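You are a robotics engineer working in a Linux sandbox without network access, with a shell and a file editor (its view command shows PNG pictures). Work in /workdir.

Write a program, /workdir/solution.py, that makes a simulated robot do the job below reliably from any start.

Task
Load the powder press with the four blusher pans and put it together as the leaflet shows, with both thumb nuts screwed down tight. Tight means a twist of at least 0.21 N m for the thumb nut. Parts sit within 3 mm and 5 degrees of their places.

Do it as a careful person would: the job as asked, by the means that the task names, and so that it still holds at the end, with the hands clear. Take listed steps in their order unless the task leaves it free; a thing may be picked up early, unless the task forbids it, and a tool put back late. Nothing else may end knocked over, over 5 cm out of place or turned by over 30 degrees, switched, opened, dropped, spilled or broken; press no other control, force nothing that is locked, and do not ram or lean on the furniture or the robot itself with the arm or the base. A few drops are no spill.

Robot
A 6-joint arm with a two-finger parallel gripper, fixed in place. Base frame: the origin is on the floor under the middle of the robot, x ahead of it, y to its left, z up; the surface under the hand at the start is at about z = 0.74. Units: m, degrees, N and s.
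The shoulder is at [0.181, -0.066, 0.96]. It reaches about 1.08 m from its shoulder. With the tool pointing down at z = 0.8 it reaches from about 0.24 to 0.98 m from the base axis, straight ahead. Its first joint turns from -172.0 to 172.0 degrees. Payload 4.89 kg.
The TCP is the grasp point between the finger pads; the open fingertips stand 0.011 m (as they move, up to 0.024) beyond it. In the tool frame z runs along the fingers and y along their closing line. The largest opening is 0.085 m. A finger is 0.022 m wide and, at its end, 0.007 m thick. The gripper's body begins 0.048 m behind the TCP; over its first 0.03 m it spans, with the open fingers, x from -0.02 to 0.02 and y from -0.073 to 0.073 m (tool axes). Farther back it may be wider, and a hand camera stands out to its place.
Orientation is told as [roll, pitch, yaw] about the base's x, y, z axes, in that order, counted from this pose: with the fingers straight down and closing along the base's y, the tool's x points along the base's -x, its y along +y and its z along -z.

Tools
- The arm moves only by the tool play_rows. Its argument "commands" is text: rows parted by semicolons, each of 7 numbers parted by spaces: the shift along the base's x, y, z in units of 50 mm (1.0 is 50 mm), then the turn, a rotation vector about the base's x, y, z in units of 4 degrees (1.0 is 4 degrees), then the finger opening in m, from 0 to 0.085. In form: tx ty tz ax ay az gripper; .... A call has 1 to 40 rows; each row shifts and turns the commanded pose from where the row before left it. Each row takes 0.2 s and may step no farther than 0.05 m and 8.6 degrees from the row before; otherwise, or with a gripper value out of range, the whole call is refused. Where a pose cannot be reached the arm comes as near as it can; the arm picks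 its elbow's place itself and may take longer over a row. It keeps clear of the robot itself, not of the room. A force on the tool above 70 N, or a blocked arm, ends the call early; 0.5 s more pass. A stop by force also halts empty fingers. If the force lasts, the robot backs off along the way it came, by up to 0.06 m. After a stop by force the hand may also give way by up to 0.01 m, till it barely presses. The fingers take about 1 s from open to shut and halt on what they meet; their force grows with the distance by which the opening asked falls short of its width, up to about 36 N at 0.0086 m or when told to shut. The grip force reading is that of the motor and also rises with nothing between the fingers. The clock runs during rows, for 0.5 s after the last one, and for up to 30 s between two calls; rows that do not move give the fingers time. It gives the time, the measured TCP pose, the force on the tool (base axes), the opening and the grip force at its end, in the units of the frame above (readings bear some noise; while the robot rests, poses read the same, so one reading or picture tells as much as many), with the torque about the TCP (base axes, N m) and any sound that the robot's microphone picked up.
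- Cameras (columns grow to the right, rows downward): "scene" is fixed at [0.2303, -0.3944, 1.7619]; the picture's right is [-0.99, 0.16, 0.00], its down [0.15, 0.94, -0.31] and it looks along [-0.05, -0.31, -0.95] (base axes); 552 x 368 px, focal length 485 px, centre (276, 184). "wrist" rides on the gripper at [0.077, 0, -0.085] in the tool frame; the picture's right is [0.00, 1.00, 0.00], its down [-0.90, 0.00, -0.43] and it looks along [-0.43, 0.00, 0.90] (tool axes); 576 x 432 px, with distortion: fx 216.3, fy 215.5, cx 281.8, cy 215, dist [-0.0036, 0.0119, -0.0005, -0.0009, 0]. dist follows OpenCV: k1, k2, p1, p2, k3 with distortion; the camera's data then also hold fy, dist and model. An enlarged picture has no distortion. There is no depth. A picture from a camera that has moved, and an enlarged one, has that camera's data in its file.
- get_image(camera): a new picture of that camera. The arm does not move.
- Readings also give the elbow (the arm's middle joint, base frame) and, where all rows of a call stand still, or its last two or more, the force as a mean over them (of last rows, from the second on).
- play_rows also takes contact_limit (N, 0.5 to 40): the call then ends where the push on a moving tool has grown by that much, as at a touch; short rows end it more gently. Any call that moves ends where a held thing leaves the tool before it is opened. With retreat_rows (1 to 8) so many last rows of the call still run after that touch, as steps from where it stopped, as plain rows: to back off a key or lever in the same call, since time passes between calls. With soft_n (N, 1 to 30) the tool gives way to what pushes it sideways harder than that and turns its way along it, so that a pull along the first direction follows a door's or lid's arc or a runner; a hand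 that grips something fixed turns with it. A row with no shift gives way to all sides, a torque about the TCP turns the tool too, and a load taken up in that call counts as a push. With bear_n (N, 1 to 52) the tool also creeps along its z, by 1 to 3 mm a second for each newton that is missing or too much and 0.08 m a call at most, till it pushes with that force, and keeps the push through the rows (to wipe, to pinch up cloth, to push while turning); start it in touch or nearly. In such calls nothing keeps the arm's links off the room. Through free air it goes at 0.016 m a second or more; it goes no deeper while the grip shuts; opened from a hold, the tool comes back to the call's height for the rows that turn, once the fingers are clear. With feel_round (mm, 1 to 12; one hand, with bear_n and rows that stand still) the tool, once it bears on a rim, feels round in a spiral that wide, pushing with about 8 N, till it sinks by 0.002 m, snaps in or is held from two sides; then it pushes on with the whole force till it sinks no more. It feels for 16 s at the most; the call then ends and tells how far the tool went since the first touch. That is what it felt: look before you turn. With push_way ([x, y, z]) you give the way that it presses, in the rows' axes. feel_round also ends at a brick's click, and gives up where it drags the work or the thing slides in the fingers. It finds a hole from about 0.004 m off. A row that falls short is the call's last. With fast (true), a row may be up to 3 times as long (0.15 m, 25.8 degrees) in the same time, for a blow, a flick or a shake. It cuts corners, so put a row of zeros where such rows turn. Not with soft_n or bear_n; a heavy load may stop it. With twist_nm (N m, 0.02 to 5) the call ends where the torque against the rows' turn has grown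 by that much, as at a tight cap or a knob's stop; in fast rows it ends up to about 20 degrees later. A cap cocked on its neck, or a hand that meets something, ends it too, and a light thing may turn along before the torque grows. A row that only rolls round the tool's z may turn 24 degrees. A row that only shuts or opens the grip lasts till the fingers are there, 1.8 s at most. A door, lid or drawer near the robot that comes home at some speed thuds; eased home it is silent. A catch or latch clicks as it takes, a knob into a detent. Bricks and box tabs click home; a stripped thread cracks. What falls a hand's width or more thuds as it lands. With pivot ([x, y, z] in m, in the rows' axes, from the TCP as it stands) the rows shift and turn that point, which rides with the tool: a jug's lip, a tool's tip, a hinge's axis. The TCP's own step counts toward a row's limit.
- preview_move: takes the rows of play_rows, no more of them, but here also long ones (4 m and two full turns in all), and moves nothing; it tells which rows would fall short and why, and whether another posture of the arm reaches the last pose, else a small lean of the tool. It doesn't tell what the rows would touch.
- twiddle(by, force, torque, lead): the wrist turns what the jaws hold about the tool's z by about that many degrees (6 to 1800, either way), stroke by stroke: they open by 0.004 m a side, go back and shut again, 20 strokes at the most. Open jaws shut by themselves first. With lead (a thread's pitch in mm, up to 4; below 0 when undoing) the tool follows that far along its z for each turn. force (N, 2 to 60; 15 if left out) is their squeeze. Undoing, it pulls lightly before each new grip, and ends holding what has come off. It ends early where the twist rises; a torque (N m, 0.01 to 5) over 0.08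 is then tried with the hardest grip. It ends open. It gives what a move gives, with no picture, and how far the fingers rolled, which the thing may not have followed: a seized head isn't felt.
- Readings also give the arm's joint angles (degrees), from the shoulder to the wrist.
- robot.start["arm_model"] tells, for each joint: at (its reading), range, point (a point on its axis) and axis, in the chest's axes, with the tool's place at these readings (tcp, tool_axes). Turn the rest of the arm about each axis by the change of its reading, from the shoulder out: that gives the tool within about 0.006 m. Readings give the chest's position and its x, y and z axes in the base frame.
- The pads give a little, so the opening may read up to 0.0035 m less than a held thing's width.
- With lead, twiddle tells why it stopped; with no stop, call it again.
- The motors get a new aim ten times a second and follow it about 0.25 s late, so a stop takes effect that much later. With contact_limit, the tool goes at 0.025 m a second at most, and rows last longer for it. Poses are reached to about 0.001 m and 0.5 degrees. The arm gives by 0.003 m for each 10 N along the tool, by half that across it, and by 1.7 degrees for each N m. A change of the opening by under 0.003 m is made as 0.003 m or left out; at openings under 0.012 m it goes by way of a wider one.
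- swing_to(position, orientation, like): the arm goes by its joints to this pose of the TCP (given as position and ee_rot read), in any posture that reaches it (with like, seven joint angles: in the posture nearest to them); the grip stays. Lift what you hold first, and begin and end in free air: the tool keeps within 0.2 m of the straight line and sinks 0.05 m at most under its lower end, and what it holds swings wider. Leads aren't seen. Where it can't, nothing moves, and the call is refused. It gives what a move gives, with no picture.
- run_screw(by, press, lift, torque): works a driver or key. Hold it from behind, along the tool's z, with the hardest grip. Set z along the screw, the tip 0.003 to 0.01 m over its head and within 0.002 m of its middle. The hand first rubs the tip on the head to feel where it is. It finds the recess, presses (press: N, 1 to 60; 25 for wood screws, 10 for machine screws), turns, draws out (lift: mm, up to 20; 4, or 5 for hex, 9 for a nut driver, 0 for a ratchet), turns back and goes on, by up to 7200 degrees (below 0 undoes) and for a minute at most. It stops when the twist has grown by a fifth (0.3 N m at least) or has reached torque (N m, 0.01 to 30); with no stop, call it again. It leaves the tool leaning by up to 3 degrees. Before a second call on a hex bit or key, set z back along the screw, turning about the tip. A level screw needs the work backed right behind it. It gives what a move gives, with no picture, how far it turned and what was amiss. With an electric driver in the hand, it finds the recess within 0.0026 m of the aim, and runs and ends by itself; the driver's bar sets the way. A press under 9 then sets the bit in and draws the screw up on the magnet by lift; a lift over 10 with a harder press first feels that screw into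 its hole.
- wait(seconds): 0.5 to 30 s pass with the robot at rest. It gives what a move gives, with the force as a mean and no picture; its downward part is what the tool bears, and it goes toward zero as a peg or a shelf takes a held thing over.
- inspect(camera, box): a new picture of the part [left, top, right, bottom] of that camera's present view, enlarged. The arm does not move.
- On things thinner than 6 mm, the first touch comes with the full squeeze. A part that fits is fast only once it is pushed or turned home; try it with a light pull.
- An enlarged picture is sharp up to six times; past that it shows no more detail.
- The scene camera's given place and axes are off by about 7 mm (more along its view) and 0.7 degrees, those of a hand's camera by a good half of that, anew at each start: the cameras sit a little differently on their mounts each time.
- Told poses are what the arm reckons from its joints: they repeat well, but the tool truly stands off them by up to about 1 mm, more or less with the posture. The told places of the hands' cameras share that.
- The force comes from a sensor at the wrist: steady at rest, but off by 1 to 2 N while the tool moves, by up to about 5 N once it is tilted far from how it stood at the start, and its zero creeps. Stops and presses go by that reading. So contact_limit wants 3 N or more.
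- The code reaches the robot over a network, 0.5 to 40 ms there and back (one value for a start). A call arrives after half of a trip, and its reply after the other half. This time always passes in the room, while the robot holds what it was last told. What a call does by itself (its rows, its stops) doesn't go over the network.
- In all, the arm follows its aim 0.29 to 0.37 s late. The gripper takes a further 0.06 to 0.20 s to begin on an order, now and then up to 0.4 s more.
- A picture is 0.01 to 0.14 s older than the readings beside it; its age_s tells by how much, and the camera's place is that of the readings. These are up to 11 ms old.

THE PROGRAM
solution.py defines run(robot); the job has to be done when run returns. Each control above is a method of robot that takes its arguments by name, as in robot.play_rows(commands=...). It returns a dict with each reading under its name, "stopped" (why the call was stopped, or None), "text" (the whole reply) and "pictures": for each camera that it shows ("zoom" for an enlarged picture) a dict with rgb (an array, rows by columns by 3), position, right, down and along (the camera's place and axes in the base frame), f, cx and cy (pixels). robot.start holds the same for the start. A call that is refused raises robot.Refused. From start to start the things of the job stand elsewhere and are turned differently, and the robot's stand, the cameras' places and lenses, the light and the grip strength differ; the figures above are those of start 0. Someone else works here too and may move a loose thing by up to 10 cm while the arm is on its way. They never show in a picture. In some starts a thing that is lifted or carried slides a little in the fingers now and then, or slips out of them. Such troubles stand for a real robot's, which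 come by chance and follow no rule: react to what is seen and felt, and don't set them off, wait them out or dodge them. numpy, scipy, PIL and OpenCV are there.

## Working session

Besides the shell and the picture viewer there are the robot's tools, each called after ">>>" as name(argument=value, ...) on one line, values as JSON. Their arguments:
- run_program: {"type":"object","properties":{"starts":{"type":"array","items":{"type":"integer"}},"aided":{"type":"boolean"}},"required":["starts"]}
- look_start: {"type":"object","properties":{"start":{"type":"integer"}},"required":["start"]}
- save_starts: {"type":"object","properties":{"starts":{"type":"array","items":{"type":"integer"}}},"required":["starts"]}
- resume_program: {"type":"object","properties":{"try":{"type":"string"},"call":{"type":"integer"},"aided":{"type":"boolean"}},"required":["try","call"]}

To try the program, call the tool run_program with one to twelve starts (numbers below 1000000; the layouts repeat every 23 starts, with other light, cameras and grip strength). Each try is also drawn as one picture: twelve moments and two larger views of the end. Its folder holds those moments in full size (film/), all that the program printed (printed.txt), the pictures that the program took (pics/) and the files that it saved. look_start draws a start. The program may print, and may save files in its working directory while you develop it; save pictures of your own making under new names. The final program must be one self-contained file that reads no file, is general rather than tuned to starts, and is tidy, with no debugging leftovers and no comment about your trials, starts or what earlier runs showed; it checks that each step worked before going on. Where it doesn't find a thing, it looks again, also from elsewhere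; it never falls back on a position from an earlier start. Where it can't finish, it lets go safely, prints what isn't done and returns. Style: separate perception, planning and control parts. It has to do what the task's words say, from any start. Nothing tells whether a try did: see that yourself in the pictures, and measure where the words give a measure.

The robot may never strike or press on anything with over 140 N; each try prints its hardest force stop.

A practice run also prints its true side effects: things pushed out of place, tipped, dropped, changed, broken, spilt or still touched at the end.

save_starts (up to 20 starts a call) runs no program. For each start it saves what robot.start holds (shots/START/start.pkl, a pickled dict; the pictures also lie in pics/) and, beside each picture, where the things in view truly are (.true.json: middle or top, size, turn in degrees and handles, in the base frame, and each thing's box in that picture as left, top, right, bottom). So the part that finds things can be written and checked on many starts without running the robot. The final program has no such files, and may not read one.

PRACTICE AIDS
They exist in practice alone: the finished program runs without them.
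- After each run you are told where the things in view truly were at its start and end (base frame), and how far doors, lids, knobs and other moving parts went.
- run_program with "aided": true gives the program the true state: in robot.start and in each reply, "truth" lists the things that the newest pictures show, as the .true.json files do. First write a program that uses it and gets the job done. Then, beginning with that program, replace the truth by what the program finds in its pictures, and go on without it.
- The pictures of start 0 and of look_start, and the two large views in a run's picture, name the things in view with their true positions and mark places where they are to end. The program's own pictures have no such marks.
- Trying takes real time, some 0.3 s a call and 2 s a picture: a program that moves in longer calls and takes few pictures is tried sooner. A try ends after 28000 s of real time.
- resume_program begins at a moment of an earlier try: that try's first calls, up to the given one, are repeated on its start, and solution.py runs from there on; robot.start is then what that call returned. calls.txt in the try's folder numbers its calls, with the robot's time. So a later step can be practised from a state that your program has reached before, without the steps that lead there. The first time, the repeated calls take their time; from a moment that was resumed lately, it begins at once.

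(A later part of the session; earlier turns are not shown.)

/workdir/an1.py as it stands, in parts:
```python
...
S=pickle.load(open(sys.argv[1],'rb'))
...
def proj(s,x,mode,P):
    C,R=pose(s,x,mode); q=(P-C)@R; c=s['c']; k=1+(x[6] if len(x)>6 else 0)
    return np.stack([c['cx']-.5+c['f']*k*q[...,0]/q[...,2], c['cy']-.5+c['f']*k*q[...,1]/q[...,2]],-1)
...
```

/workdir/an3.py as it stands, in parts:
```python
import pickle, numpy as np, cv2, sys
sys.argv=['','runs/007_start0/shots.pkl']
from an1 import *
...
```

>>> resume_program(try="008_start0", call=419, aided=true)

```text
start 0: the program crashed; ended at 597 s after 5 calls; force stops 0; side effects: none; picture: runs/009_start0/film.png
truly, at the start (base frame, m): press base middle [0.18, -0.707, 0.789], turned 180.0 degrees; nest plate middle [0.405, -0.807, 0.761], turned 180.0 degrees; guide plate middle [-0.045, -0.807, 0.765], turned 180.0 degrees; pressure bar middle [0.18, -0.842, 0.765], turned 180.0 degrees; blusher pan middle [0.48, -0.732, 0.764], turned 180.0 degrees; punch middle [0.075, -0.616, 0.764], turned 135.0 degrees; blusher pan middle [0.428, -0.732, 0.764], turned 180.0 degrees; punch middle [-0.136, -0.571, 0.755], turned -16.0 degrees; blusher pan middle [0.376, -0.732, 0.764], turned 180.0 degrees; punch middle [-0.016, -0.732, 0.764], turned 180.0 degrees; blusher pan middle [0.324, -0.732, 0.764], turned 180.0 degrees; punch middle [0.036, -0.732, 0.764], turned 180.0 degrees; stop sleeve middle [0.556, -0.801, 0.749], turned 76.0 degrees; thick washer middle [0.388, -0.657, 0.763], turned 180.0 degrees; stop sleeve middle [-0.003, -0.613, 0.759], turned 36.0 degrees; thick washer middle [-0.028, -0.657, 0.763], turned 180.0 degrees
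truly, at the end (base frame, m): press base middle [0.18, -0.707, 0.789], turned 180.0 degrees; nest plate middle [0.18, -0.707, 0.767], turned 180.0 degrees; guide plate middle [0.18, -0.706, 0.775], turned 180.0 degrees; pressure bar middle [0.18, -0.707, 0.807], turned 180.0 degrees; blusher pan middle [0.48, -0.716, 0.759], turned -180.0 degrees; punch middle [0.199, -0.706, 0.78], turned 135.0 degrees; blusher pan middle [0.428, -0.732, 0.764], turned 180.0 degrees; punch middle [-0.136, -0.571, 0.755], turned -16.0 degrees; blusher pan middle [0.376, -0.732, 0.764], turned 180.0 degrees; punch middle [-0.112, -0.719, 0.764], turned 178.0 degrees; blusher pan middle [0.324, -0.732, 0.764], turned 180.0 degrees; punch middle [0.126, -0.706, 0.78], turned -180.0 degrees; stop sleeve middle [0.556, -0.801, 0.749], turned 76.0 degrees; thick washer middle [0.268, -0.707, 0.815], turned -180.0 degrees; stop sleeve middle [0.092, -0.706, 0.791], turned 127.0 degrees; thumb nut middle [0.092, -0.707, 0.826], turned 88.0 degrees
ue', 'width', 'grip_force', 'joint angles', 'elbow', 'chest position', 'chest axes', 'fingers rolled', 'strokes', 'truth', 'pictures']
t: 527.7 | position: [0.092, -0.7067, 0.8515] | ee_rot: [1.0, 1.4, -90.3] | contact_force: [0.1, -0.4, -0.1] | mean force: [0.19, -0.18, -0.1] | torque: [0.07, 0.01, 0.01] | width: 0.0474 | grip_force: 0.2 | joint angles: [-98.6, 38.1, 0.0, 82.3, 118.8, 89.2, -8.3] | fingers rolled: 720.0 | strokes: 6
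[]
real 123.22589325904846 ['stopped', 'text', 't', 'position', 'ee_rot', 'contact_force', 'mean force', 'torque', 'width', 'grip_force', 'joint angles', 'elbow', 'chest position', 'chest axes', 'fingers rolled', 'strokes', 'truth', 'pictures']
t: 582.4 | position: [0.0919, -0.708, 0.8494] | ee_rot: [0.8, 1.5, -89.9] | contact_force: [0.0, 0.1, 0.1] | mean force: [0.03, -0.01, -0.07] | torque: [0.0, 0.0, 0.0] | width: 0.0474 | grip_force: 0.1 | joint angles: [-98.5, 38.5, 0.0, 81.9, 118.8, 89.4, -8.6] | fingers rolled: 720.0 | strokes: 6
[]
real 137.6506142616272 ['stopped', 'text', 't', 'position', 'ee_rot', 'contact_force', 'mean force', 'torque', 'width', 'grip_force', 'joint angles', 'elbow', 'chest position', 'chest axes', 'fingers rolled', 'strokes', 'truth', 'pictures']
t: 595.6 | position: [0.0918, -0.7079, 0.8494] | ee_rot: [0.5, 1.8, -106.4] | contact_force: [0.0, -0.2, -0.4] | mean force: [0.05, -0.14, -0.15] | torque: [0.06, 0.02, 0.02] | width: 0.0474 | grip_force: 0.0 | joint angles: [-98.6, 38.5, 0.0, 81.9, 118.7, 89.3, 7.8] | fingers rolled: 9.0 | strokes: 2 | stopped: the twist at the wrist rose to the torque asked for
[]
real 34.266709327697754 ['stopped', 'text', 't', 'position', 'ee_rot', 'contact_force', 'mean force', 'torque', 'width', 'grip_force', 'joint angles', 'elbow', 'chest position', 'chest axes', 'fingers rolled', 'strokes', 'truth', 'pictures']
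go [ 0.0918 -0.7079  0.8894] -> [0.0918, -0.7083, 0.8897] [0.5, 1.8, -106.4] F [-0.3, 0.2, -0.3] T [-0.01, -0.05, -0.01] w 0.0442 0.0  
Traceback (most recent call last):
  File "solution.py", line 56, in run
    a.go(a.p+[0,0,.04]); a.zoom([0.092,-.707,.83],4)
                         ~~~~~~^^^^^^^^^^^^^^^^^^^^^
  File "solution.py", line 38, in zoom
    c=s.r.start['pictures']['wrist']
      ~~~~~~~~~~~~~~~~~~~~~^^^^^^^^^
KeyError: 'wrist'
```

```bash
cd /workdir; d=$(ls -d runs/* | tail -1); echo $d; head -8 $d/printed.txt
```

```text
runs/009_start0
t: 474.3 | position: [0.092, -0.7072, 0.8537] | ee_rot: [0.3, 0.7, -90.4] | contact_force: [0.1, 0.1, 0.1] | mean force: [0.01, 0.2, -0.06] | torque: [-0.01, 0.02, 0.0] | width: 0.0474 | grip_force: 0.0 | joint angles: [-98.4, 37.8, 0.0, 82.7, 119.7, 89.8, -8.0] | fingers rolled: 720.0 | strokes: 6
[]
real 119.39885020256042 ['stopped', 'text', 't', 'position', 'ee_rot', 'contact_force', 'mean force', 'torque', 'width', 'grip_force', 'joint angles', 'elbow', 'chest position', 'chest axes', 'fingers rolled', 'strokes', 'truth', 'pictures']
t: 527.7 | position: [0.092, -0.7067, 0.8515] | ee_rot: [1.0, 1.4, -90.3] | contact_force: [0.1, -0.4, -0.1] | mean force: [0.19, -0.18, -0.1] | torque: [0.07, 0.01, 0.01] | width: 0.0474 | grip_force: 0.2 | joint angles: [-98.6, 38.1, 0.0, 82.3, 118.8, 89.2, -8.3] | fingers rolled: 720.0 | strokes: 6
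[]
real 123.22589325904846 ['stopped', 'text', 't', 'position', 'ee_rot', 'contact_force', 'mean force', 'torque', 'width', 'grip_force', 'joint angles', 'elbow', 'chest position', 'chest axes', 'fingers rolled', 'strokes', 'truth', 'pictures']
t: 582.4 | position: [0.0919, -0.708, 0.8494] | ee_rot: [0.8, 1.5, -89.9] | contact_force: [0.0, 0.1, 0.1] | mean force: [0.03, -0.01, -0.07] | torque: [0.0, 0.0, 0.0] | width: 0.0474 | grip_force: 0.1 | joint angles: [-98.5, 38.5, 0.0, 81.9, 118.8, 89.4, -8.6] | fingers rolled: 720.0 | strokes: 6
[]
```

```bash
cd /workdir; cat > an4.py <<'EOF'
import pickle, numpy as np
np.set_printoptions(precision=3,suppress=True)
cam={s:pickle.load(open(f'shots/{s}/start.pkl','rb'))['pictures']['scene'] for s in range(12)}
org={0:(.18,-.707),4:(.18,-.707),6:(.18,-.707),7:(.28,-.757),1:(.33,-.707),2:(.23,-.757),11:(.23,-.707)}
def ray(s,u,v):
    c=cam[s]; d=c['right']*(u-c['cx'])/c['f']+c['down']*(v-c['cy'])/c['f']+c['along']
    return c['position']-[*org[s],0], d/np.linalg.norm(d)
def tri(obs):
    A=np.zeros((3,3));b=np.zeros(3)
    for s,u,v in obs:
        o,d=ray(s,u,v); M=np.eye(3)-np.outer(d,d); A+=M; b+=M@o
    return np.linalg.solve(A,b)
def pl(s,u,v,z):
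    o,d=ray(s,u,v); return o+d*(z-o[2])/d[2]
print('TL',tri([(4,106,35),(6,289,16),(7,419,36)])); print('TR',tri([(6,491,105),(7,523,181)]))
print('BL',tri([(4,162,159),(6,257,136),(7,346,106),(0,174,133)]),pl(0,174,133,.74)); print('BR',tri([(4,322,81),(6,419,219),(7,415,240),(0,354,107)]),pl(0,354,107,.74))
for u,v in [(112,147),(414,101),(443,212),(119,264)]: print(pl(0,u,v,.749))
print('wall',pl(0,0,78,.74),pl(0,450,22,.74),pl(1,10,26,.74),pl(2,10,35,.74),pl(11,10,40,.74),pl(7,330,20,.74))
print('near edge',pl(7,100,40,.74),pl(7,212,360,.74),pl(4,240,366,.74))
EOF
python3 an4.py
cat > an5.py <<'EOF'
import sys; sys.argv=['','runs/007_start0/shots.pkl']
from an1 import *
x0=np.load('x0.npy')
def ortho(s,c,hx,hy,res):
    G=np.array(c)+np.stack([*np.meshgrid(np.arange(-hx,hx,res),np.arange(-hy,hy,res)),0*np.meshgrid(np.arange(-hx,hx,res),np.arange(-hy,hy,res))[0]],-1)
    uv=proj(s,x0,1,G).astype(np.float32); return cv2.remap(s['c']['rgb'],uv[...,0],uv[...,1],cv2.INTER_LINEAR).astype(float)
def edges(o,axis,start,res):
    p=o.mean(axis); g=np.linalg.norm(np.gradient(p,axis=0),axis=1)
    from scipy.signal import find_peaks
    k=find_peaks(g,height=2.5)[0]; return [(round((start+i*res)*1000,1),round(g[i])) for i in k]
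print('right end',edges(ortho(S[0],[0.52,-0.732,.749],.02,.01,.0002),0,0.50-.18,.0002))
for i in (33,34,35,36,37,38): print('near',edges(ortho(S[i],[0.33 if i>35 else .388,-0.60,.749],.01,.015,.0002),1,-0.615+.707,.0002))
for i in (51,53): print('far',edges(ortho(S[i],[0.25,-0.88,.749],.01,.02,.0002),1,-0.90+.707,.0002))
for i in (40,42,44): print('base y',edges(ortho(S[i],[0.22,-0.707,.765],.01,.045,.0001),1,-0.045,.0001)); print('base x',edges(ortho(S[i],[0.288,-0.685,.765],.005,.005,.0001),0,0.103,.0001))
EOF
python3 an5.py
```

```text
TL [ 0.203 -0.317  1.015]
TR [-0.209 -0.299  1.043]
BL [ 0.209 -0.167  0.769] [ 0.207 -0.175  0.74 ]
BR [-0.209 -0.173  0.747] [-0.214 -0.173  0.74 ]
[ 0.347 -0.159  0.749]
[-0.353 -0.161  0.749]
[-0.348  0.108  0.749]
[0.348 0.107 0.749]
wall [ 0.603 -0.385  0.74 ] [-0.499 -0.364  0.74 ] [ 0.668 -0.38   0.74 ] [ 0.68  -0.382  0.74 ] [ 0.651 -0.278  0.74 ] [ 0.552 -0.288  0.74 ]
near edge [0.773 0.436 0.74 ] [-0.267  0.426  0.74 ] [0.258 0.301 0.74 ]
right end [(np.float64(349.0), 10), (np.float64(350.0), 5)]
near []
near []
near [(np.float64(96.4), 190)]
near [(np.float64(100.6), 3), (np.float64(101.8), 3), (np.float64(102.2), 3), (np.float64(103.0), 3), (np.float64(104.8), 39), (np.float64(105.4), 8), (np.float64(106.0), 11), (np.float64(106.8), 148)]
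near [(np.float64(100.6), 3), (np.float64(101.4), 3), (np.float64(102.0), 3), (np.float64(103.2), 4), (np.float64(103.8), 4), (np.float64(105.0), 32), (np.float64(106.6), 16), (np.float64(107.6), 11), (np.float64(108.6), 17), (np.float64(111.0), 158)]
near [(np.float64(96.4), 3), (np.float64(101.8), 3), (np.float64(103.6), 5), (np.float64(105.4), 30), (np.float64(109.4), 12), (np.float64(110.2), 10), (np.float64(111.0), 20), (np.float64(112.0), 14), (np.float64(115.4), 3), (np.float64(116.6), 5), (np.float64(117.4), 171)]
far [(np.float64(-180.6), 138), (np.float64(-180.2), 55), (np.float64(-179.6), 64), (np.float64(-176.8), 3), (np.float64(-175.0), 3), (np.float64(-174.2), 63), (np.float64(-173.0), 13), (np.float64(-172.4), 9), (np.float64(-171.2), 4), (np.float64(-170.4), 3), (np.float64(-170.0), 4), (np.float64(-168.4), 4), (np.float64(-167.2), 4), (np.float64(-164.4), 15)]
far [(np.float64(-183.2), 3), (np.float64(-180.8), 67), (np.float64(-180.4), 62), (np.float64(-176.8), 3), (np.float64(-174.4), 4), (np.float64(-173.6), 54), (np.float64(-172.0), 3), (np.float64(-171.0), 23), (np.float64(-170.0), 6), (np.float64(-168.8), 6), (np.float64(-167.2), 4), (np.float64(-165.6), 3), (np.float64(-164.6), 14), (np.float64(-159.0), 8), (np.float64(-158.4), 49)]
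base y [(np.float64(-36.1), 3), (np.float64(-35.3), 8), (np.float64(-34.9), 21), (np.float64(-34.6), 21), (np.float64(-34.2), 3), (np.float64(-34.0), 3), (np.float64(35.0), 22), (np.float64(35.5), 6), (np.float64(37.6), 6)]
base x [(np.float64(107.4), 34), (np.float64(108.3), 7)]
base y [(np.float64(-35.7), 7), (np.float64(-35.4), 7), (np.float64(-34.9), 14), (np.float64(-34.6), 14), (np.float64(-34.1), 4), (np.float64(-33.8), 3), (np.float64(34.7), 17), (np.float64(35.4), 15), (np.float64(35.9), 8), (np.float64(36.5), 3), (np.float64(38.0), 4), (np.float64(38.3), 4), (np.float64(38.8), 3), (np.float64(39.2), 4), (np.float64(39.4), 4)]
base x [(np.float64(106.3), 4), (np.float64(107.1), 21), (np.float64(108.1), 7)]
base y [(np.float64(-35.6), 5), (np.float64(-35.3), 5), (np.float64(-34.7), 3), (np.float64(-34.4), 3), (np.float64(-34.1), 3), (np.float64(35.1), 18), (np.float64(35.5), 18), (np.float64(36.1), 10), (np.float64(36.6), 5), (np.float64(36.9), 5), (np.float64(42.7), 10), (np.float64(43.0), 10), (np.float64(43.7), 5)]
base x [(np.float64(107.4), 17), (np.float64(108.5), 6)]
```

```bash
cd /workdir; ls; cat lib0.py; ls runs shots; cat mont.py show.py
```

```text
an1.py
an2.py
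an3.py
an4.py
an5.py
dev0.py
exp.py
lib0.py
mont.py
pics
runs
shots
show.py
solution.py
src
start0
tmp
x0.npy
import time, pickle
import numpy as np
import cv2
from scipy.spatial.transform import Rotation as Rot
np.set_printoptions(suppress=True, precision=4, linewidth=150)
R0 = np.diag([-1.0, 1.0, -1.0])
def rot_of(e): return Rot.from_euler('xyz', e, degrees=True).as_matrix() @ R0
def down(yaw, tilt=0.0, roll=0.0):
    return Rot.from_euler('ZYX', [yaw,tilt,roll], degrees=True).as_matrix() @ R0
CAM=np.array([0.077,0,-0.085])
class Arm:
    def __init__(s, robot):
        s.r = robot; s.take(robot.start); s.g = min(0.085, robot.start['width']); s.shots=[]; s.cp=s.p.copy(); s.cR=s.R.copy()
    def take(s, o):
        s.o = o; s.p = np.array(o['position'], float); s.R = rot_of(o['ee_rot']); return o
    def rows(s, p=None, R=None, g=None, step=0.045, astep=8.0, hold=0):
        p = s.cp if p is None else np.array(p, float); R = s.cR if R is None else R
        g = s.g if g is None else g
        d = p - s.cp; w = Rot.from_matrix(R @ s.cR.T).as_rotvec(degrees=True)
        n = max(1, int(np.ceil(max(np.linalg.norm(d)/step, np.linalg.norm(w)/astep))))
        row = ' '.join('%.5f' % v for v in (*(d/n/0.05), *(w/n/4), g))
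        return ';'.join([row]*n + ['0 0 0 0 0 0 %.5f' % g]*hold)
    def go(s, p=None, R=None, g=None, step=0.045, astep=8.0, hold=0, quiet=False, **kw):
        o = s.take(s.r.play_rows(commands=s.rows(p, R, g, step, astep, hold), **kw))
        if g is not None: s.g=g
        if p is not None: s.cp=np.array(p,float)
        if R is not None: s.cR=R
        short='out of reach' in o['text']
        if o['stopped'] or short: s.cp=s.p.copy(); s.cR=s.R.copy()
        if not quiet or short: print('go', None if p is None else np.round(p,4), '->', o['position'], o['ee_rot'], 'F', o.get('mean force',o['contact_force']), 'T', o['torque'], 'w', o['width'], o['grip_force'], o['stopped'] or '', 'SHORT' if short else '')
        return o
    def pic(s, box=None, tag=''):
        o = s.r.get_image(camera='wrist') if box is None else s.r.inspect(camera='wrist', box=[int(round(b)) for b in box])
        c = o['pictures']['wrist' if box is None else 'zoom']
        s.shots.append(dict(p=s.p.copy(), R=s.R.copy(), c=c, tag=tag, w=s.o['width'], q=s.o['joint angles']))
        return c
    def zoom(s, P, k, tag=''):
        c=s.r.start['pictures']['wrist']
        M=np.array([[0,1,0],[-0.9034,0,-0.4287],[-0.4287,0,0.9034]])
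        q=M@(s.R.T@(np.array(P)-s.p)-CAM); u=c['cx']+c['f']*q[0]/q[2]; v=c['cy']+c['f']*q[1]/q[2]
        w,h=576/k,432/k; u=np.clip(u,w/2,576-w/2); v=np.clip(v,h/2,432-h/2)
        return s.pic([u-w/2,v-h/2,u+w/2,v+h/2],tag)
    def over(s, P, R, h, back=0.0):
        # camera h above P, moved back along the tool's x
        x=R[:,0].copy(); x[2]=0; x/=np.linalg.norm(x)
        s.go(np.array(P)+[0,0,h]+x*back-R@CAM, R, hold=2, quiet=True)
runs:
002_start0
003_start0
004_start0
005_start0
006_start0
007_start0
008_start0
009_start0

shots:
0
1
10
11
2
3
4
5
6
7
8
9
import sys, cv2, numpy as np
def mont(files, out, cols=2, scale=1.0):
    ims=[cv2.imread(f) if isinstance(f,str) else f for f in files]
    ims=[cv2.resize(i,None,fx=scale,fy=scale,interpolation=cv2.INTER_CUBIC if scale>1 else cv2.INTER_AREA) for i in ims]
    h=max(i.shape[0] for i in ims); w=max(i.shape[1] for i in ims)
    rows=(len(ims)+cols-1)//cols
    M=np.zeros((rows*h,cols*w,3),np.uint8)
    for k,i in enumerate(ims):
        r,c=divmod(k,cols); M[r*h:r*h+i.shape[0],c*w:c*w+i.shape[1]]=i
    cv2.imwrite(out,M)
if __name__=='__main__':
    mont(sys.argv[4:],sys.argv[1],int(sys.argv[2]),float(sys.argv[3]))
import pickle, sys
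from mont import mont
S=pickle.load(open(sys.argv[1],'rb'))
sel=[]
for t in sys.argv[4:]:
    n,_,k=t.partition(':'); ids=[i for i,s in enumerate(S) if s['tag']==n]
    sel+=[ids[int(j)] for j in k.split(',')] if k else ids
mont([S[i]['c']['rgb'][...,::-1] for i in sel],'tmp/a.png',int(sys.argv[2]),float(sys.argv[3]))
```

```bash
cd /workdir; cat an1.py; cat solution.py | sed -n '/^def run/,$p'; cat shots/0/pics/000_scene.true.json | head -c 3000
```

```text
import pickle, numpy as np, cv2, sys
from scipy.spatial.transform import Rotation as Rot
from scipy.optimize import least_squares
np.set_printoptions(precision=4,suppress=True,linewidth=150)
S=pickle.load(open(sys.argv[1],'rb'))
M0=np.array([[0,1,0],[-0.9030,0,-0.4297],[-0.4297,0,0.9030]]).T
M0=Rot.from_matrix(M0).as_matrix()
CAM=np.array([0.077,0,-0.085])
def pose(s,x,mode):
    c=s['c']; Rc=Rot.from_matrix(np.array([c['right'],c['down'],c['along']]).T).as_matrix()
    Rt=Rc@M0.T if mode in(0,2) else s['R']
    p=c['position']-Rt@CAM if mode==0 else s['p']
    return p+Rt@(CAM+x[:3]), Rt@M0@Rot.from_rotvec(x[3:6]).as_matrix()
def proj(s,x,mode,P):
    C,R=pose(s,x,mode); q=(P-C)@R; c=s['c']; k=1+(x[6] if len(x)>6 else 0)
    return np.stack([c['cx']-.5+c['f']*k*q[...,0]/q[...,2], c['cy']-.5+c['f']*k*q[...,1]/q[...,2]],-1)
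if __name__=='__main__':
  pans=np.array([[x,-0.732,0.766] for x in (0.324,0.376,0.428,0.48)])
  obs=[]
  for i,s in enumerate(S[:15]):
    img=s['c']['rgb'].astype(np.float32)
    for j,P in enumerate(pans):
        g=np.arange(-110,111)*0.0002
        G=P+np.stack([*np.meshgrid(g,g),np.zeros((221,221))],-1)
        uv=proj(s,np.zeros(6),1,G).astype(np.float32)
        o=cv2.remap(img,uv[...,0],uv[...,1],cv2.INTER_LINEAR)
        red=(o[...,0]-o[...,1])/(o.sum(-1)+10)
        m=(red>0.13).astype(np.uint8)
        n,lab,st,cen=cv2.connectedComponentsWithStats(m)
        if n<2: continue
        k=1+np.argmax(st[1:,4]); r=np.sqrt(st[k,4]/np.pi)*.2
        cnt=max(cv2.findContours((lab==k).astype(np.uint8),cv2.RETR_EXTERNAL,cv2.CHAIN_APPROX_NONE)[0],key=len)[:,0]
        d=np.linalg.norm(cnt-cen[k],axis=1)*.2
        if d.std()>0.25 or r<10: continue
        Q=P+[(cen[k,0]-110)*.0002,(cen[k,1]-110)*.0002,0]
        obs.append((i,j,proj(s,np.zeros(6),1,Q)))
  print(len(obs))
  for mode in (0,1,2):
   for nx in (6,7):
    def res(v):
        P=v[nx:].reshape(4,3)
        return np.concatenate([proj(S[i],v[:nx],mode,P[j])-uv for i,j,uv in obs])
    r=least_squares(res,np.r_[np.zeros(nx),pans.ravel()],x_scale=0.001)
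    cov=np.linalg.inv(r.jac.T@r.jac)*r.fun.var()
    print(mode,'rms',r.fun.std().round(3),r.x[:3]*1000,np.degrees(r.x[3:6]),r.x[6:nx],'sd',np.sqrt(np.diag(cov))[:3]*1000); print(r.x[nx:])
    if mode==1 and nx==6: np.save('x0.npy',r.x[:6])
def run(robot):
    a = Arm(robot)
    def T(o):
        a.take(o); a.cp=a.p.copy(); a.cR=a.R.copy()
        print(' | '.join(l for l in o['text'].split('\n') if not l.startswith(('chest','elbow')))); print([t for t in o.get('truth',[]) if 'nut' in t['name']])
    for i in range(4):
        t=time.time()
        o=robot.twiddle(by=720, force=15, torque=0.3, lead=1.25); T(o); print('real',time.time()-t, list(o))
    a.g=0.045
    a.go(a.p+[0,0,.04]); a.zoom([0.092,-.707,.83],4)
{"time_s": 0.0, "things": [{"name": "press base", "centre": [0.18, -0.707, 0.789], "size": [0.216, 0.072, 0.081], "yaw": 180.0, "tilt": 0, "foot_top_z": [0.749, 0.83], "box": [224, 165, 328, 213]}, {"name": "nest plate", "centre": [0.405, -0.807, 0.761], "size": [0.2, 0.052, 0.004], "yaw": 180.0, "tilt": 0, "foot_top_z": [0.759, 0.763], "box": [122, 144, 215, 180]}, {"name": "guide plate", "centre": [-0.045, -0.807, 0.765], "size": [0.2, 0.052, 0.012], "yaw": 180.0, "tilt": 0, "foot_top_z": [0.759, 0.771], "box": [322, 113, 415, 149]}, {"name": "pressure bar", "centre": [0.18, -0.842, 0.765], "size": [0.2, 0.026, 0.012], "yaw": 180.0, "tilt": 0, "foot_top_z": [0.759, 0.771], "box": [221, 119, 311, 145]}, {"name": "blusher pan", "centre": [0.48, -0.732, 0.764], "size": [0.026, 0.026, 0.005], "yaw": 180.0, "tilt": 0, "foot_top_z": [0.761, 0.766], "box": [130, 193, 142, 205]}, {"name": "punch", "centre": [0.075, -0.616, 0.764], "size": [0.025, 0.025, 0.03], "yaw": 135.0, "tilt": 0, "foot_top_z": [0.749, 0.779], "box": [326, 214, 339, 228]}, {"name": "blusher pan",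 "centre": [0.428, -0.732, 0.764], "size": [0.026, 0.026, 0.005], "yaw": 180.0, "tilt": 0, "foot_top_z": [0.761, 0.766], "box": [154, 189, 167, 201]}, {"name": "punch", "centre": [-0.136, -0.571, 0.755], "size": [0.025, 0.025, 0.03], "yaw": -16.0, "tilt": 0, "foot_top_z": [0.74, 0.77], "box": [426, 220, 442, 234]}, {"name": "blusher pan", "centre": [0.376, -0.732, 0.764], "size": [0.026, 0.026, 0.005], "yaw": 180.0, "tilt": 0, "foot_top_z": [0.761, 0.766], "box": [178, 186, 191, 198]}, {"name": "punch", "centre": [-0.016, -0.732, 0.764], "size": [0.025, 0.025, 0.03], "yaw": 180.0, "tilt": 0, "foot_top_z": [0.749, 0.779], "box": [356, 156, 369, 171]}, {"name": "blusher pan", "centre": [0.324, -0.732, 0.764], "size": [0.026, 0.026, 0.005], "yaw": 180.0, "tilt": 0, "foot_top_z": [0.761, 0.766], "box": [202, 182, 215, 194]}, {"name": "punch", "centre": [0.036, -0.732, 0.764], "size": [0.025, 0.025, 0.03], "yaw": 180.0, "tilt": 0, "foot_top_z": [0.749, 0.779], "box": [333, 160, 346, 175]}, {"name": "stop sleeve", "centre": [0.556, -0.801, 0.749], "size": [0.018, 0.018, 0.02], "yaw": 76.0, "tilt": 90, "foot_top_z": [0.739, 0.759], "box": [95, 172, 107, 181]}, {"name": "thick washer", "centre": [0.388, -0.657, 0.763], "size": [0.022, 0.022, 0.004], "yaw": 180.0, "tilt": 0, "foot_top_z": [0.761, 0.765], "box": [177, 221, 188, 231]}, {"name": "stop sleeve", "centre": [-0.003, -0.613, 0.759], "size": [0.018, 0.018, 0.02], "yaw": 36.0, "tilt": 0, "foot_top_z": [0.749, 0.769], "box": [363, 212, 373, 223]}, {"name": "thick washer", "centre": [-0.028, -0.657, 0.763], "size": [0.022, 0.022, 0.004], "yaw": 180.0, "tilt": 0, "foot_top_z": [0.761, 0.765], "box": [370, 190, 381, 201]}]}
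```

```bash
cd /workdir; ls shots/0 shots/0/pics; python3 mont.py tmp/a.png 3 1.0 $(for i in 0 1 2 3 4 5 6 7 8 9 10 11; do echo shots/$i/pics/000_scene.png; done)
```

```text
shots/0:
pics
start.pkl

shots/0/pics:
000_scene.json
000_scene.png
000_scene.true.json
000_wrist.json
000_wrist.png
000_wrist.true.json
```

View /workdir/tmp/a.png

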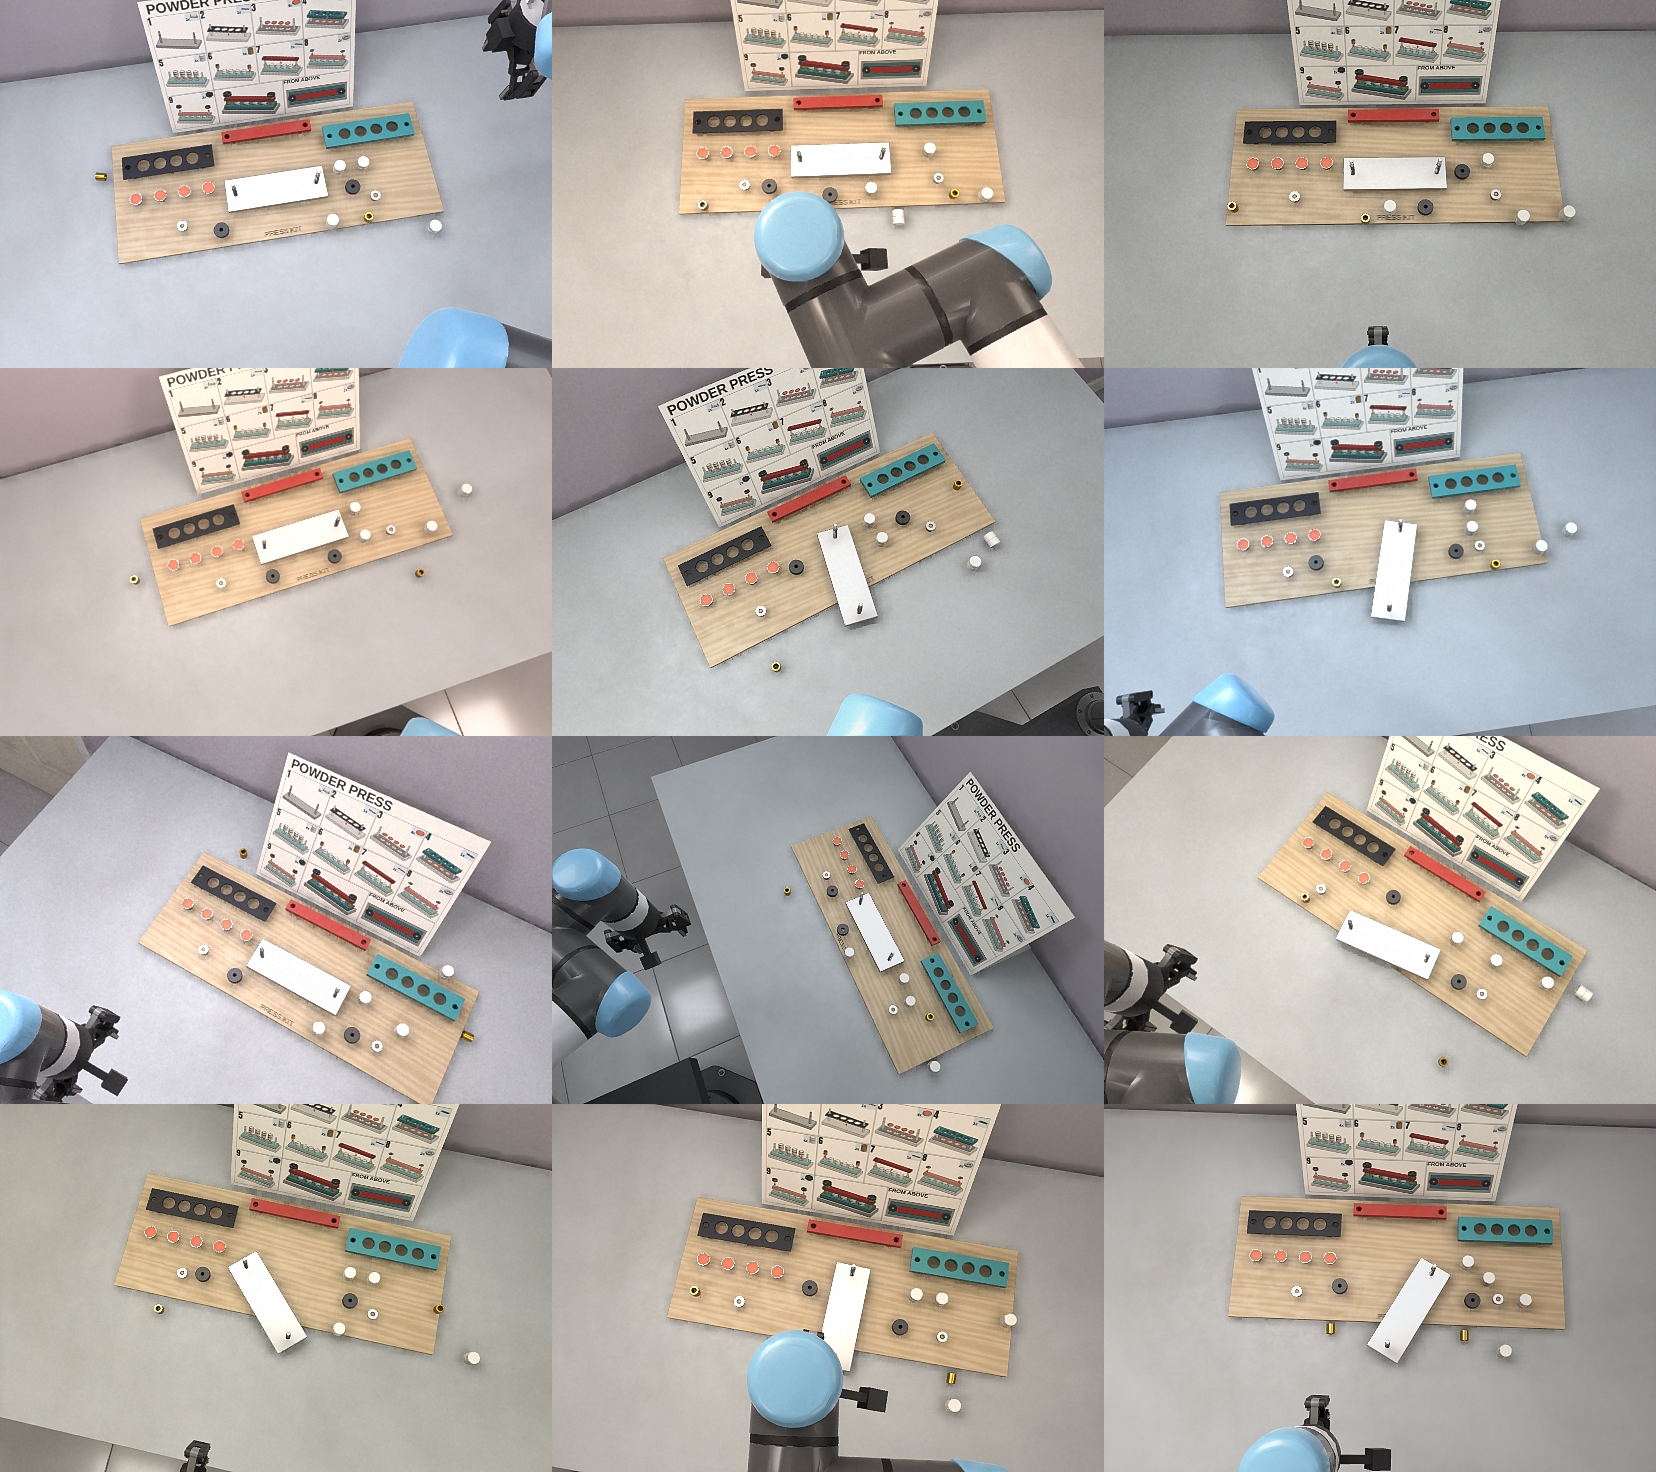

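```bash
cd /workdir; cat > tmp/ls.py <<'E'
import json, numpy as np, pickle
for s in range(12):
    T=json.load(open(f'shots/{s}/pics/000_scene.true.json'))['things']
    st=pickle.load(open(f'shots/{s}/start.pkl','rb'))
    bar=[t for t in T if t['name']=='pressure bar'][0]; g=[t for t in T if t['name']=='guide plate'][0]; n=[t for t in T if t['name']=='nest plate'][0]
    ex=np.array(n['centre'][:2])-g['centre'][:2]; ex/=np.linalg.norm(ex); ey=np.array([-ex[1],ex[0]]); o=np.array(bar['centre'][:2])+ey*.135
    az=lambda p: np.degrees(np.arctan2(p[1],p[0]-.06)); rr=lambda p: np.hypot(p[1],p[0]-.06)
    print(s,'board',o.round(2),'yaw',round(np.degrees(np.arctan2(ex[1],ex[0]))),'az',round(az(o)),'r',rr(o).round(2),'start',np.round(st['position'],2),st['ee_rot'], 'guide',round(az(g['centre'])),rr(g['centre']).round(2),'nest',round(az(n['centre'])),rr(n['centre']).round(2))
    out=[]
    for t in T:
        if t['name'] in('punch','stop sleeve','press base','thumb nut'):
            c=np.array(t['centre'][:2]); b=((c-o)@ex*1000,(c-o)@ey*1000)
            out.append('%s(%d,%d|az%d r%.2f%s)'%(t['name'].split()[-1][:3],b[0],b[1],az(c),rr(c),' T%s z%s'%(t['tilt'],t['foot_top_z']) if t['tilt'] else ''))
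    print('    ',' '.join(out))
print(st['arm_model'])
E
python3 tmp/ls.py
```

```text
0 board [ 0.18 -0.71] yaw 0 az -80 r 0.72 start [-0.2  -0.75  1.07] [0.0, 0.0, 0.0] guide -97 0.81 nest -67 0.88
     bas(0,0|az-80 r0.72) pun(-105,90|az-88 r0.62) pun(-316,136|az-108 r0.60) pun(-196,-25|az-95 r0.74) pun(-144,-25|az-91 r0.73) sle(376,-94|az-58 r0.94 T90 z[0.739, 0.759]) sle(-183,93|az-95 r0.62)
1 board [ 0.33 -0.71] yaw 0 az -69 r 0.76 start [ 0.39 -0.43  1.07] [-0.1, 0.0, 0.1] guide -87 0.81 nest -58 0.95
     bas(0,0|az-69 r0.76) pun(-117,130|az-75 r0.60 T90 z[0.736, 0.769]) pun(-303,90|az-93 r0.62) pun(-61,69|az-71 r0.67) pun(-193,-14|az-83 r0.73) sle(295,91|az-47 r0.84) sle(-238,85|az-87 r0.62)
2 board [ 0.23 -0.76] yaw 0 az -77 r 0.78 start [ 0.27 -0.35  1.01] [0.0, 0.0, 0.1] guide -94 0.86 nest -65 0.94
     bas(0,0|az-77 r0.78) pun(-349,92|az-105 r0.69) pun(-256,100|az-97 r0.66) pun(-196,-25|az-91 r0.78) pun(11,76|az-75 r0.70) sle(333,69|az-53 r0.85) sle(61,98|az-70 r0.70)
3 board [0.41 0.59] yaw 135 az 60 r 0.69 start [-0.06  0.43  1.09] [0.0, -0.1, 0.0] guide 41 0.77 nest 72 0.86
     bas(0,0|az59 r0.69) pun(-298,73|az33 r0.60) pun(-418,10|az24 r0.70) pun(-142,45|az47 r0.62) pun(-144,-26|az47 r0.69) sle(395,-21|az84 r0.89) sle(-238,165|az37 r0.50)
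4 board [ 0.18 -0.71] yaw 0 az -80 r 0.72 start [ 0.52 -0.33  1.06] [0.0, 0.0, 0.0] guide -97 0.81 nest -67 0.88
     bas(10,60|az-78 r0.66 T1 z[0.746, 0.831]) pun(-247,166|az-103 r0.55) pun(-315,138|az-108 r0.60 T90 z[0.736, 0.769]) pun(-93,-24|az-87 r0.73) pun(-94,27|az-87 r0.68) sle(228,165|az-57 r0.64) sle(-319,-10|az-105 r0.74)
5 board [ 0.13 -0.71] yaw 0 az -84 r 0.71 start [ 0.51 -0.35  1.01] [0.0, 0.0, 0.0] guide -101 0.82 nest -70 0.86
     bas(-18,76|az-85 r0.63 T1 z[0.745, 0.831]) pun(-334,72|az-112 r0.69) pun(-412,39|az-117 r0.75) pun(-197,9|az-100 r0.71) pun(-204,-41|az-100 r0.76) sle(107,87|az-73 r0.64) sle(-232,95|az-104 r0.63)
6 board [ 0.18 -0.71] yaw 0 az -80 r 0.72 start [ 0.36 -0.37  0.99] [0.0, 0.1, 0.1] guide -97 0.81 nest -67 0.88
     bas(0,0|az-80 r0.72) pun(-238,-2|az-99 r0.72) pun(-270,-162|az-99 r0.88) pun(-90,77|az-87 r0.63) pun(-144,-25|az-91 r0.73) sle(262,-206|az-67 r0.99) sle(-362,-63|az-107 r0.81 T90 z[0.738, 0.76])
7 board [ 0.28 -0.76] yaw 0 az -74 r 0.79 start [ 0.37 -0.28  1.  ] [0.0, 0.0, 0.0] guide -90 0.86 nest -63 0.97
     bas(0,0|az-73 r0.79) pun(-367,21|az-101 r0.75) pun(-31,88|az-74 r0.69) pun(-207,3|az-89 r0.75) pun(-150,-10|az-84 r0.77) sle(209,171|az-53 r0.73) sle(-261,-26|az-92 r0.78)
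8 board [ 0.23 -0.75] yaw 0 az -77 r 0.77 start [ 0.43 -0.36  1.04] [0.0, 0.1, 0.0] guide -93 0.85 nest -65 0.94
     bas(13,71|az-74 r0.71) pun(-384,-74|az-104 r0.85 T90 z[0.735, 0.77]) pun(-307,-44|az-99 r0.81) pun(-196,-24|az-91 r0.78) pun(-103,-21|az-84 r0.78) sle(225,86|az-59 r0.78) sle(-215,209|az-94 r0.54)
9 board [ 0.33 -0.71] yaw 0 az -69 r 0.76 start [ 0.37 -0.29  1.04] [-0.1, 0.0, 0.0] guide -87 0.81 nest -58 0.95
     bas(15,71|az-65 r0.70 T2 z[0.745, 0.832]) pun(-144,96|az-78 r0.62) pun(-426,95|az-104 r0.63) pun(-196,-25|az-84 r0.74) pun(-144,-25|az-80 r0.74) sle(238,135|az-48 r0.77) sle(-344,8|az-96 r0.70)
10 board [ 0.23 -0.71] yaw 0 az -76 r 0.73 start [ 0.26 -0.49  1.08] [0.0, 0.0, 0.0] guide -94 0.81 nest -64 0.9
     bas(-5,41|az-76 r0.69 T1 z[0.746, 0.83]) pun(-336,-6|az-103 r0.73) pun(-246,179|az-98 r0.53) pun(-196,-25|az-92 r0.73) pun(-144,-25|az-87 r0.73) sle(302,43|az-54 r0.81) sle(-239,127|az-96 r0.58 T90 z[0.738, 0.76])
11 board [ 0.23 -0.71] yaw 0 az -76 r 0.73 start [ 0.34 -0.37  1.04] [-0.2, 0.0, 0.2] guide -94 0.81 nest -64 0.9
     bas(-26,78|az-77 r0.64 T1 z[0.745, 0.831]) pun(-261,51|az-97 r0.66) pun(-220,156|az-95 r0.55) pun(-187,9|az-91 r0.70) pun(-144,-25|az-87 r0.73) sle(134,123|az-62 r0.66 T90 z[0.736, 0.761]) sle(-140,126|az-87 r0.58 T90 z[0.738, 0.76])
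{'at': [-69.52, -5.1, 0.0, 110.15, 105.18, 90.08, -69.69], 'range': [[-170.0, 170.0], [-95.0, 112.0], [0.0, 0.0], [2.0, 164.0], [-66.0, 273.0], [-170.0, 170.0], [-175.0, 175.0]], 'point': [[0.06, 0.0, 0.0], [0.1893, 0.0483, 0.0], [0.1893, 0.0483, 0.0], [0.0533, 0.0378, 0.4233], [0.1858, -0.3168, 0.3215], [0.3047, -0.2724, 0.3215], [0.3397, -0.3663, 0.2218]], 'axis': [[0.0, 0.0, 1.0], [0.9368, 0.3498, 0.0], [0.0, 0.0, 0.0], [0.9368, 0.3498, 0.0], [-0.9368, -0.3498, 0.0], [-0.3498, 0.9368, -0.0023], [-0.0005, -0.0026, -1.0]], 'slides': [False, False, False, False, False, False, False], 'tcp': [0.3396, -0.3667, 0.0797], 'tool_axes': [[-1.0, -0.003, 0.0005], [-0.003, 1.0, -0.0026], [-0.0005, -0.0026, -1.0]]}
```

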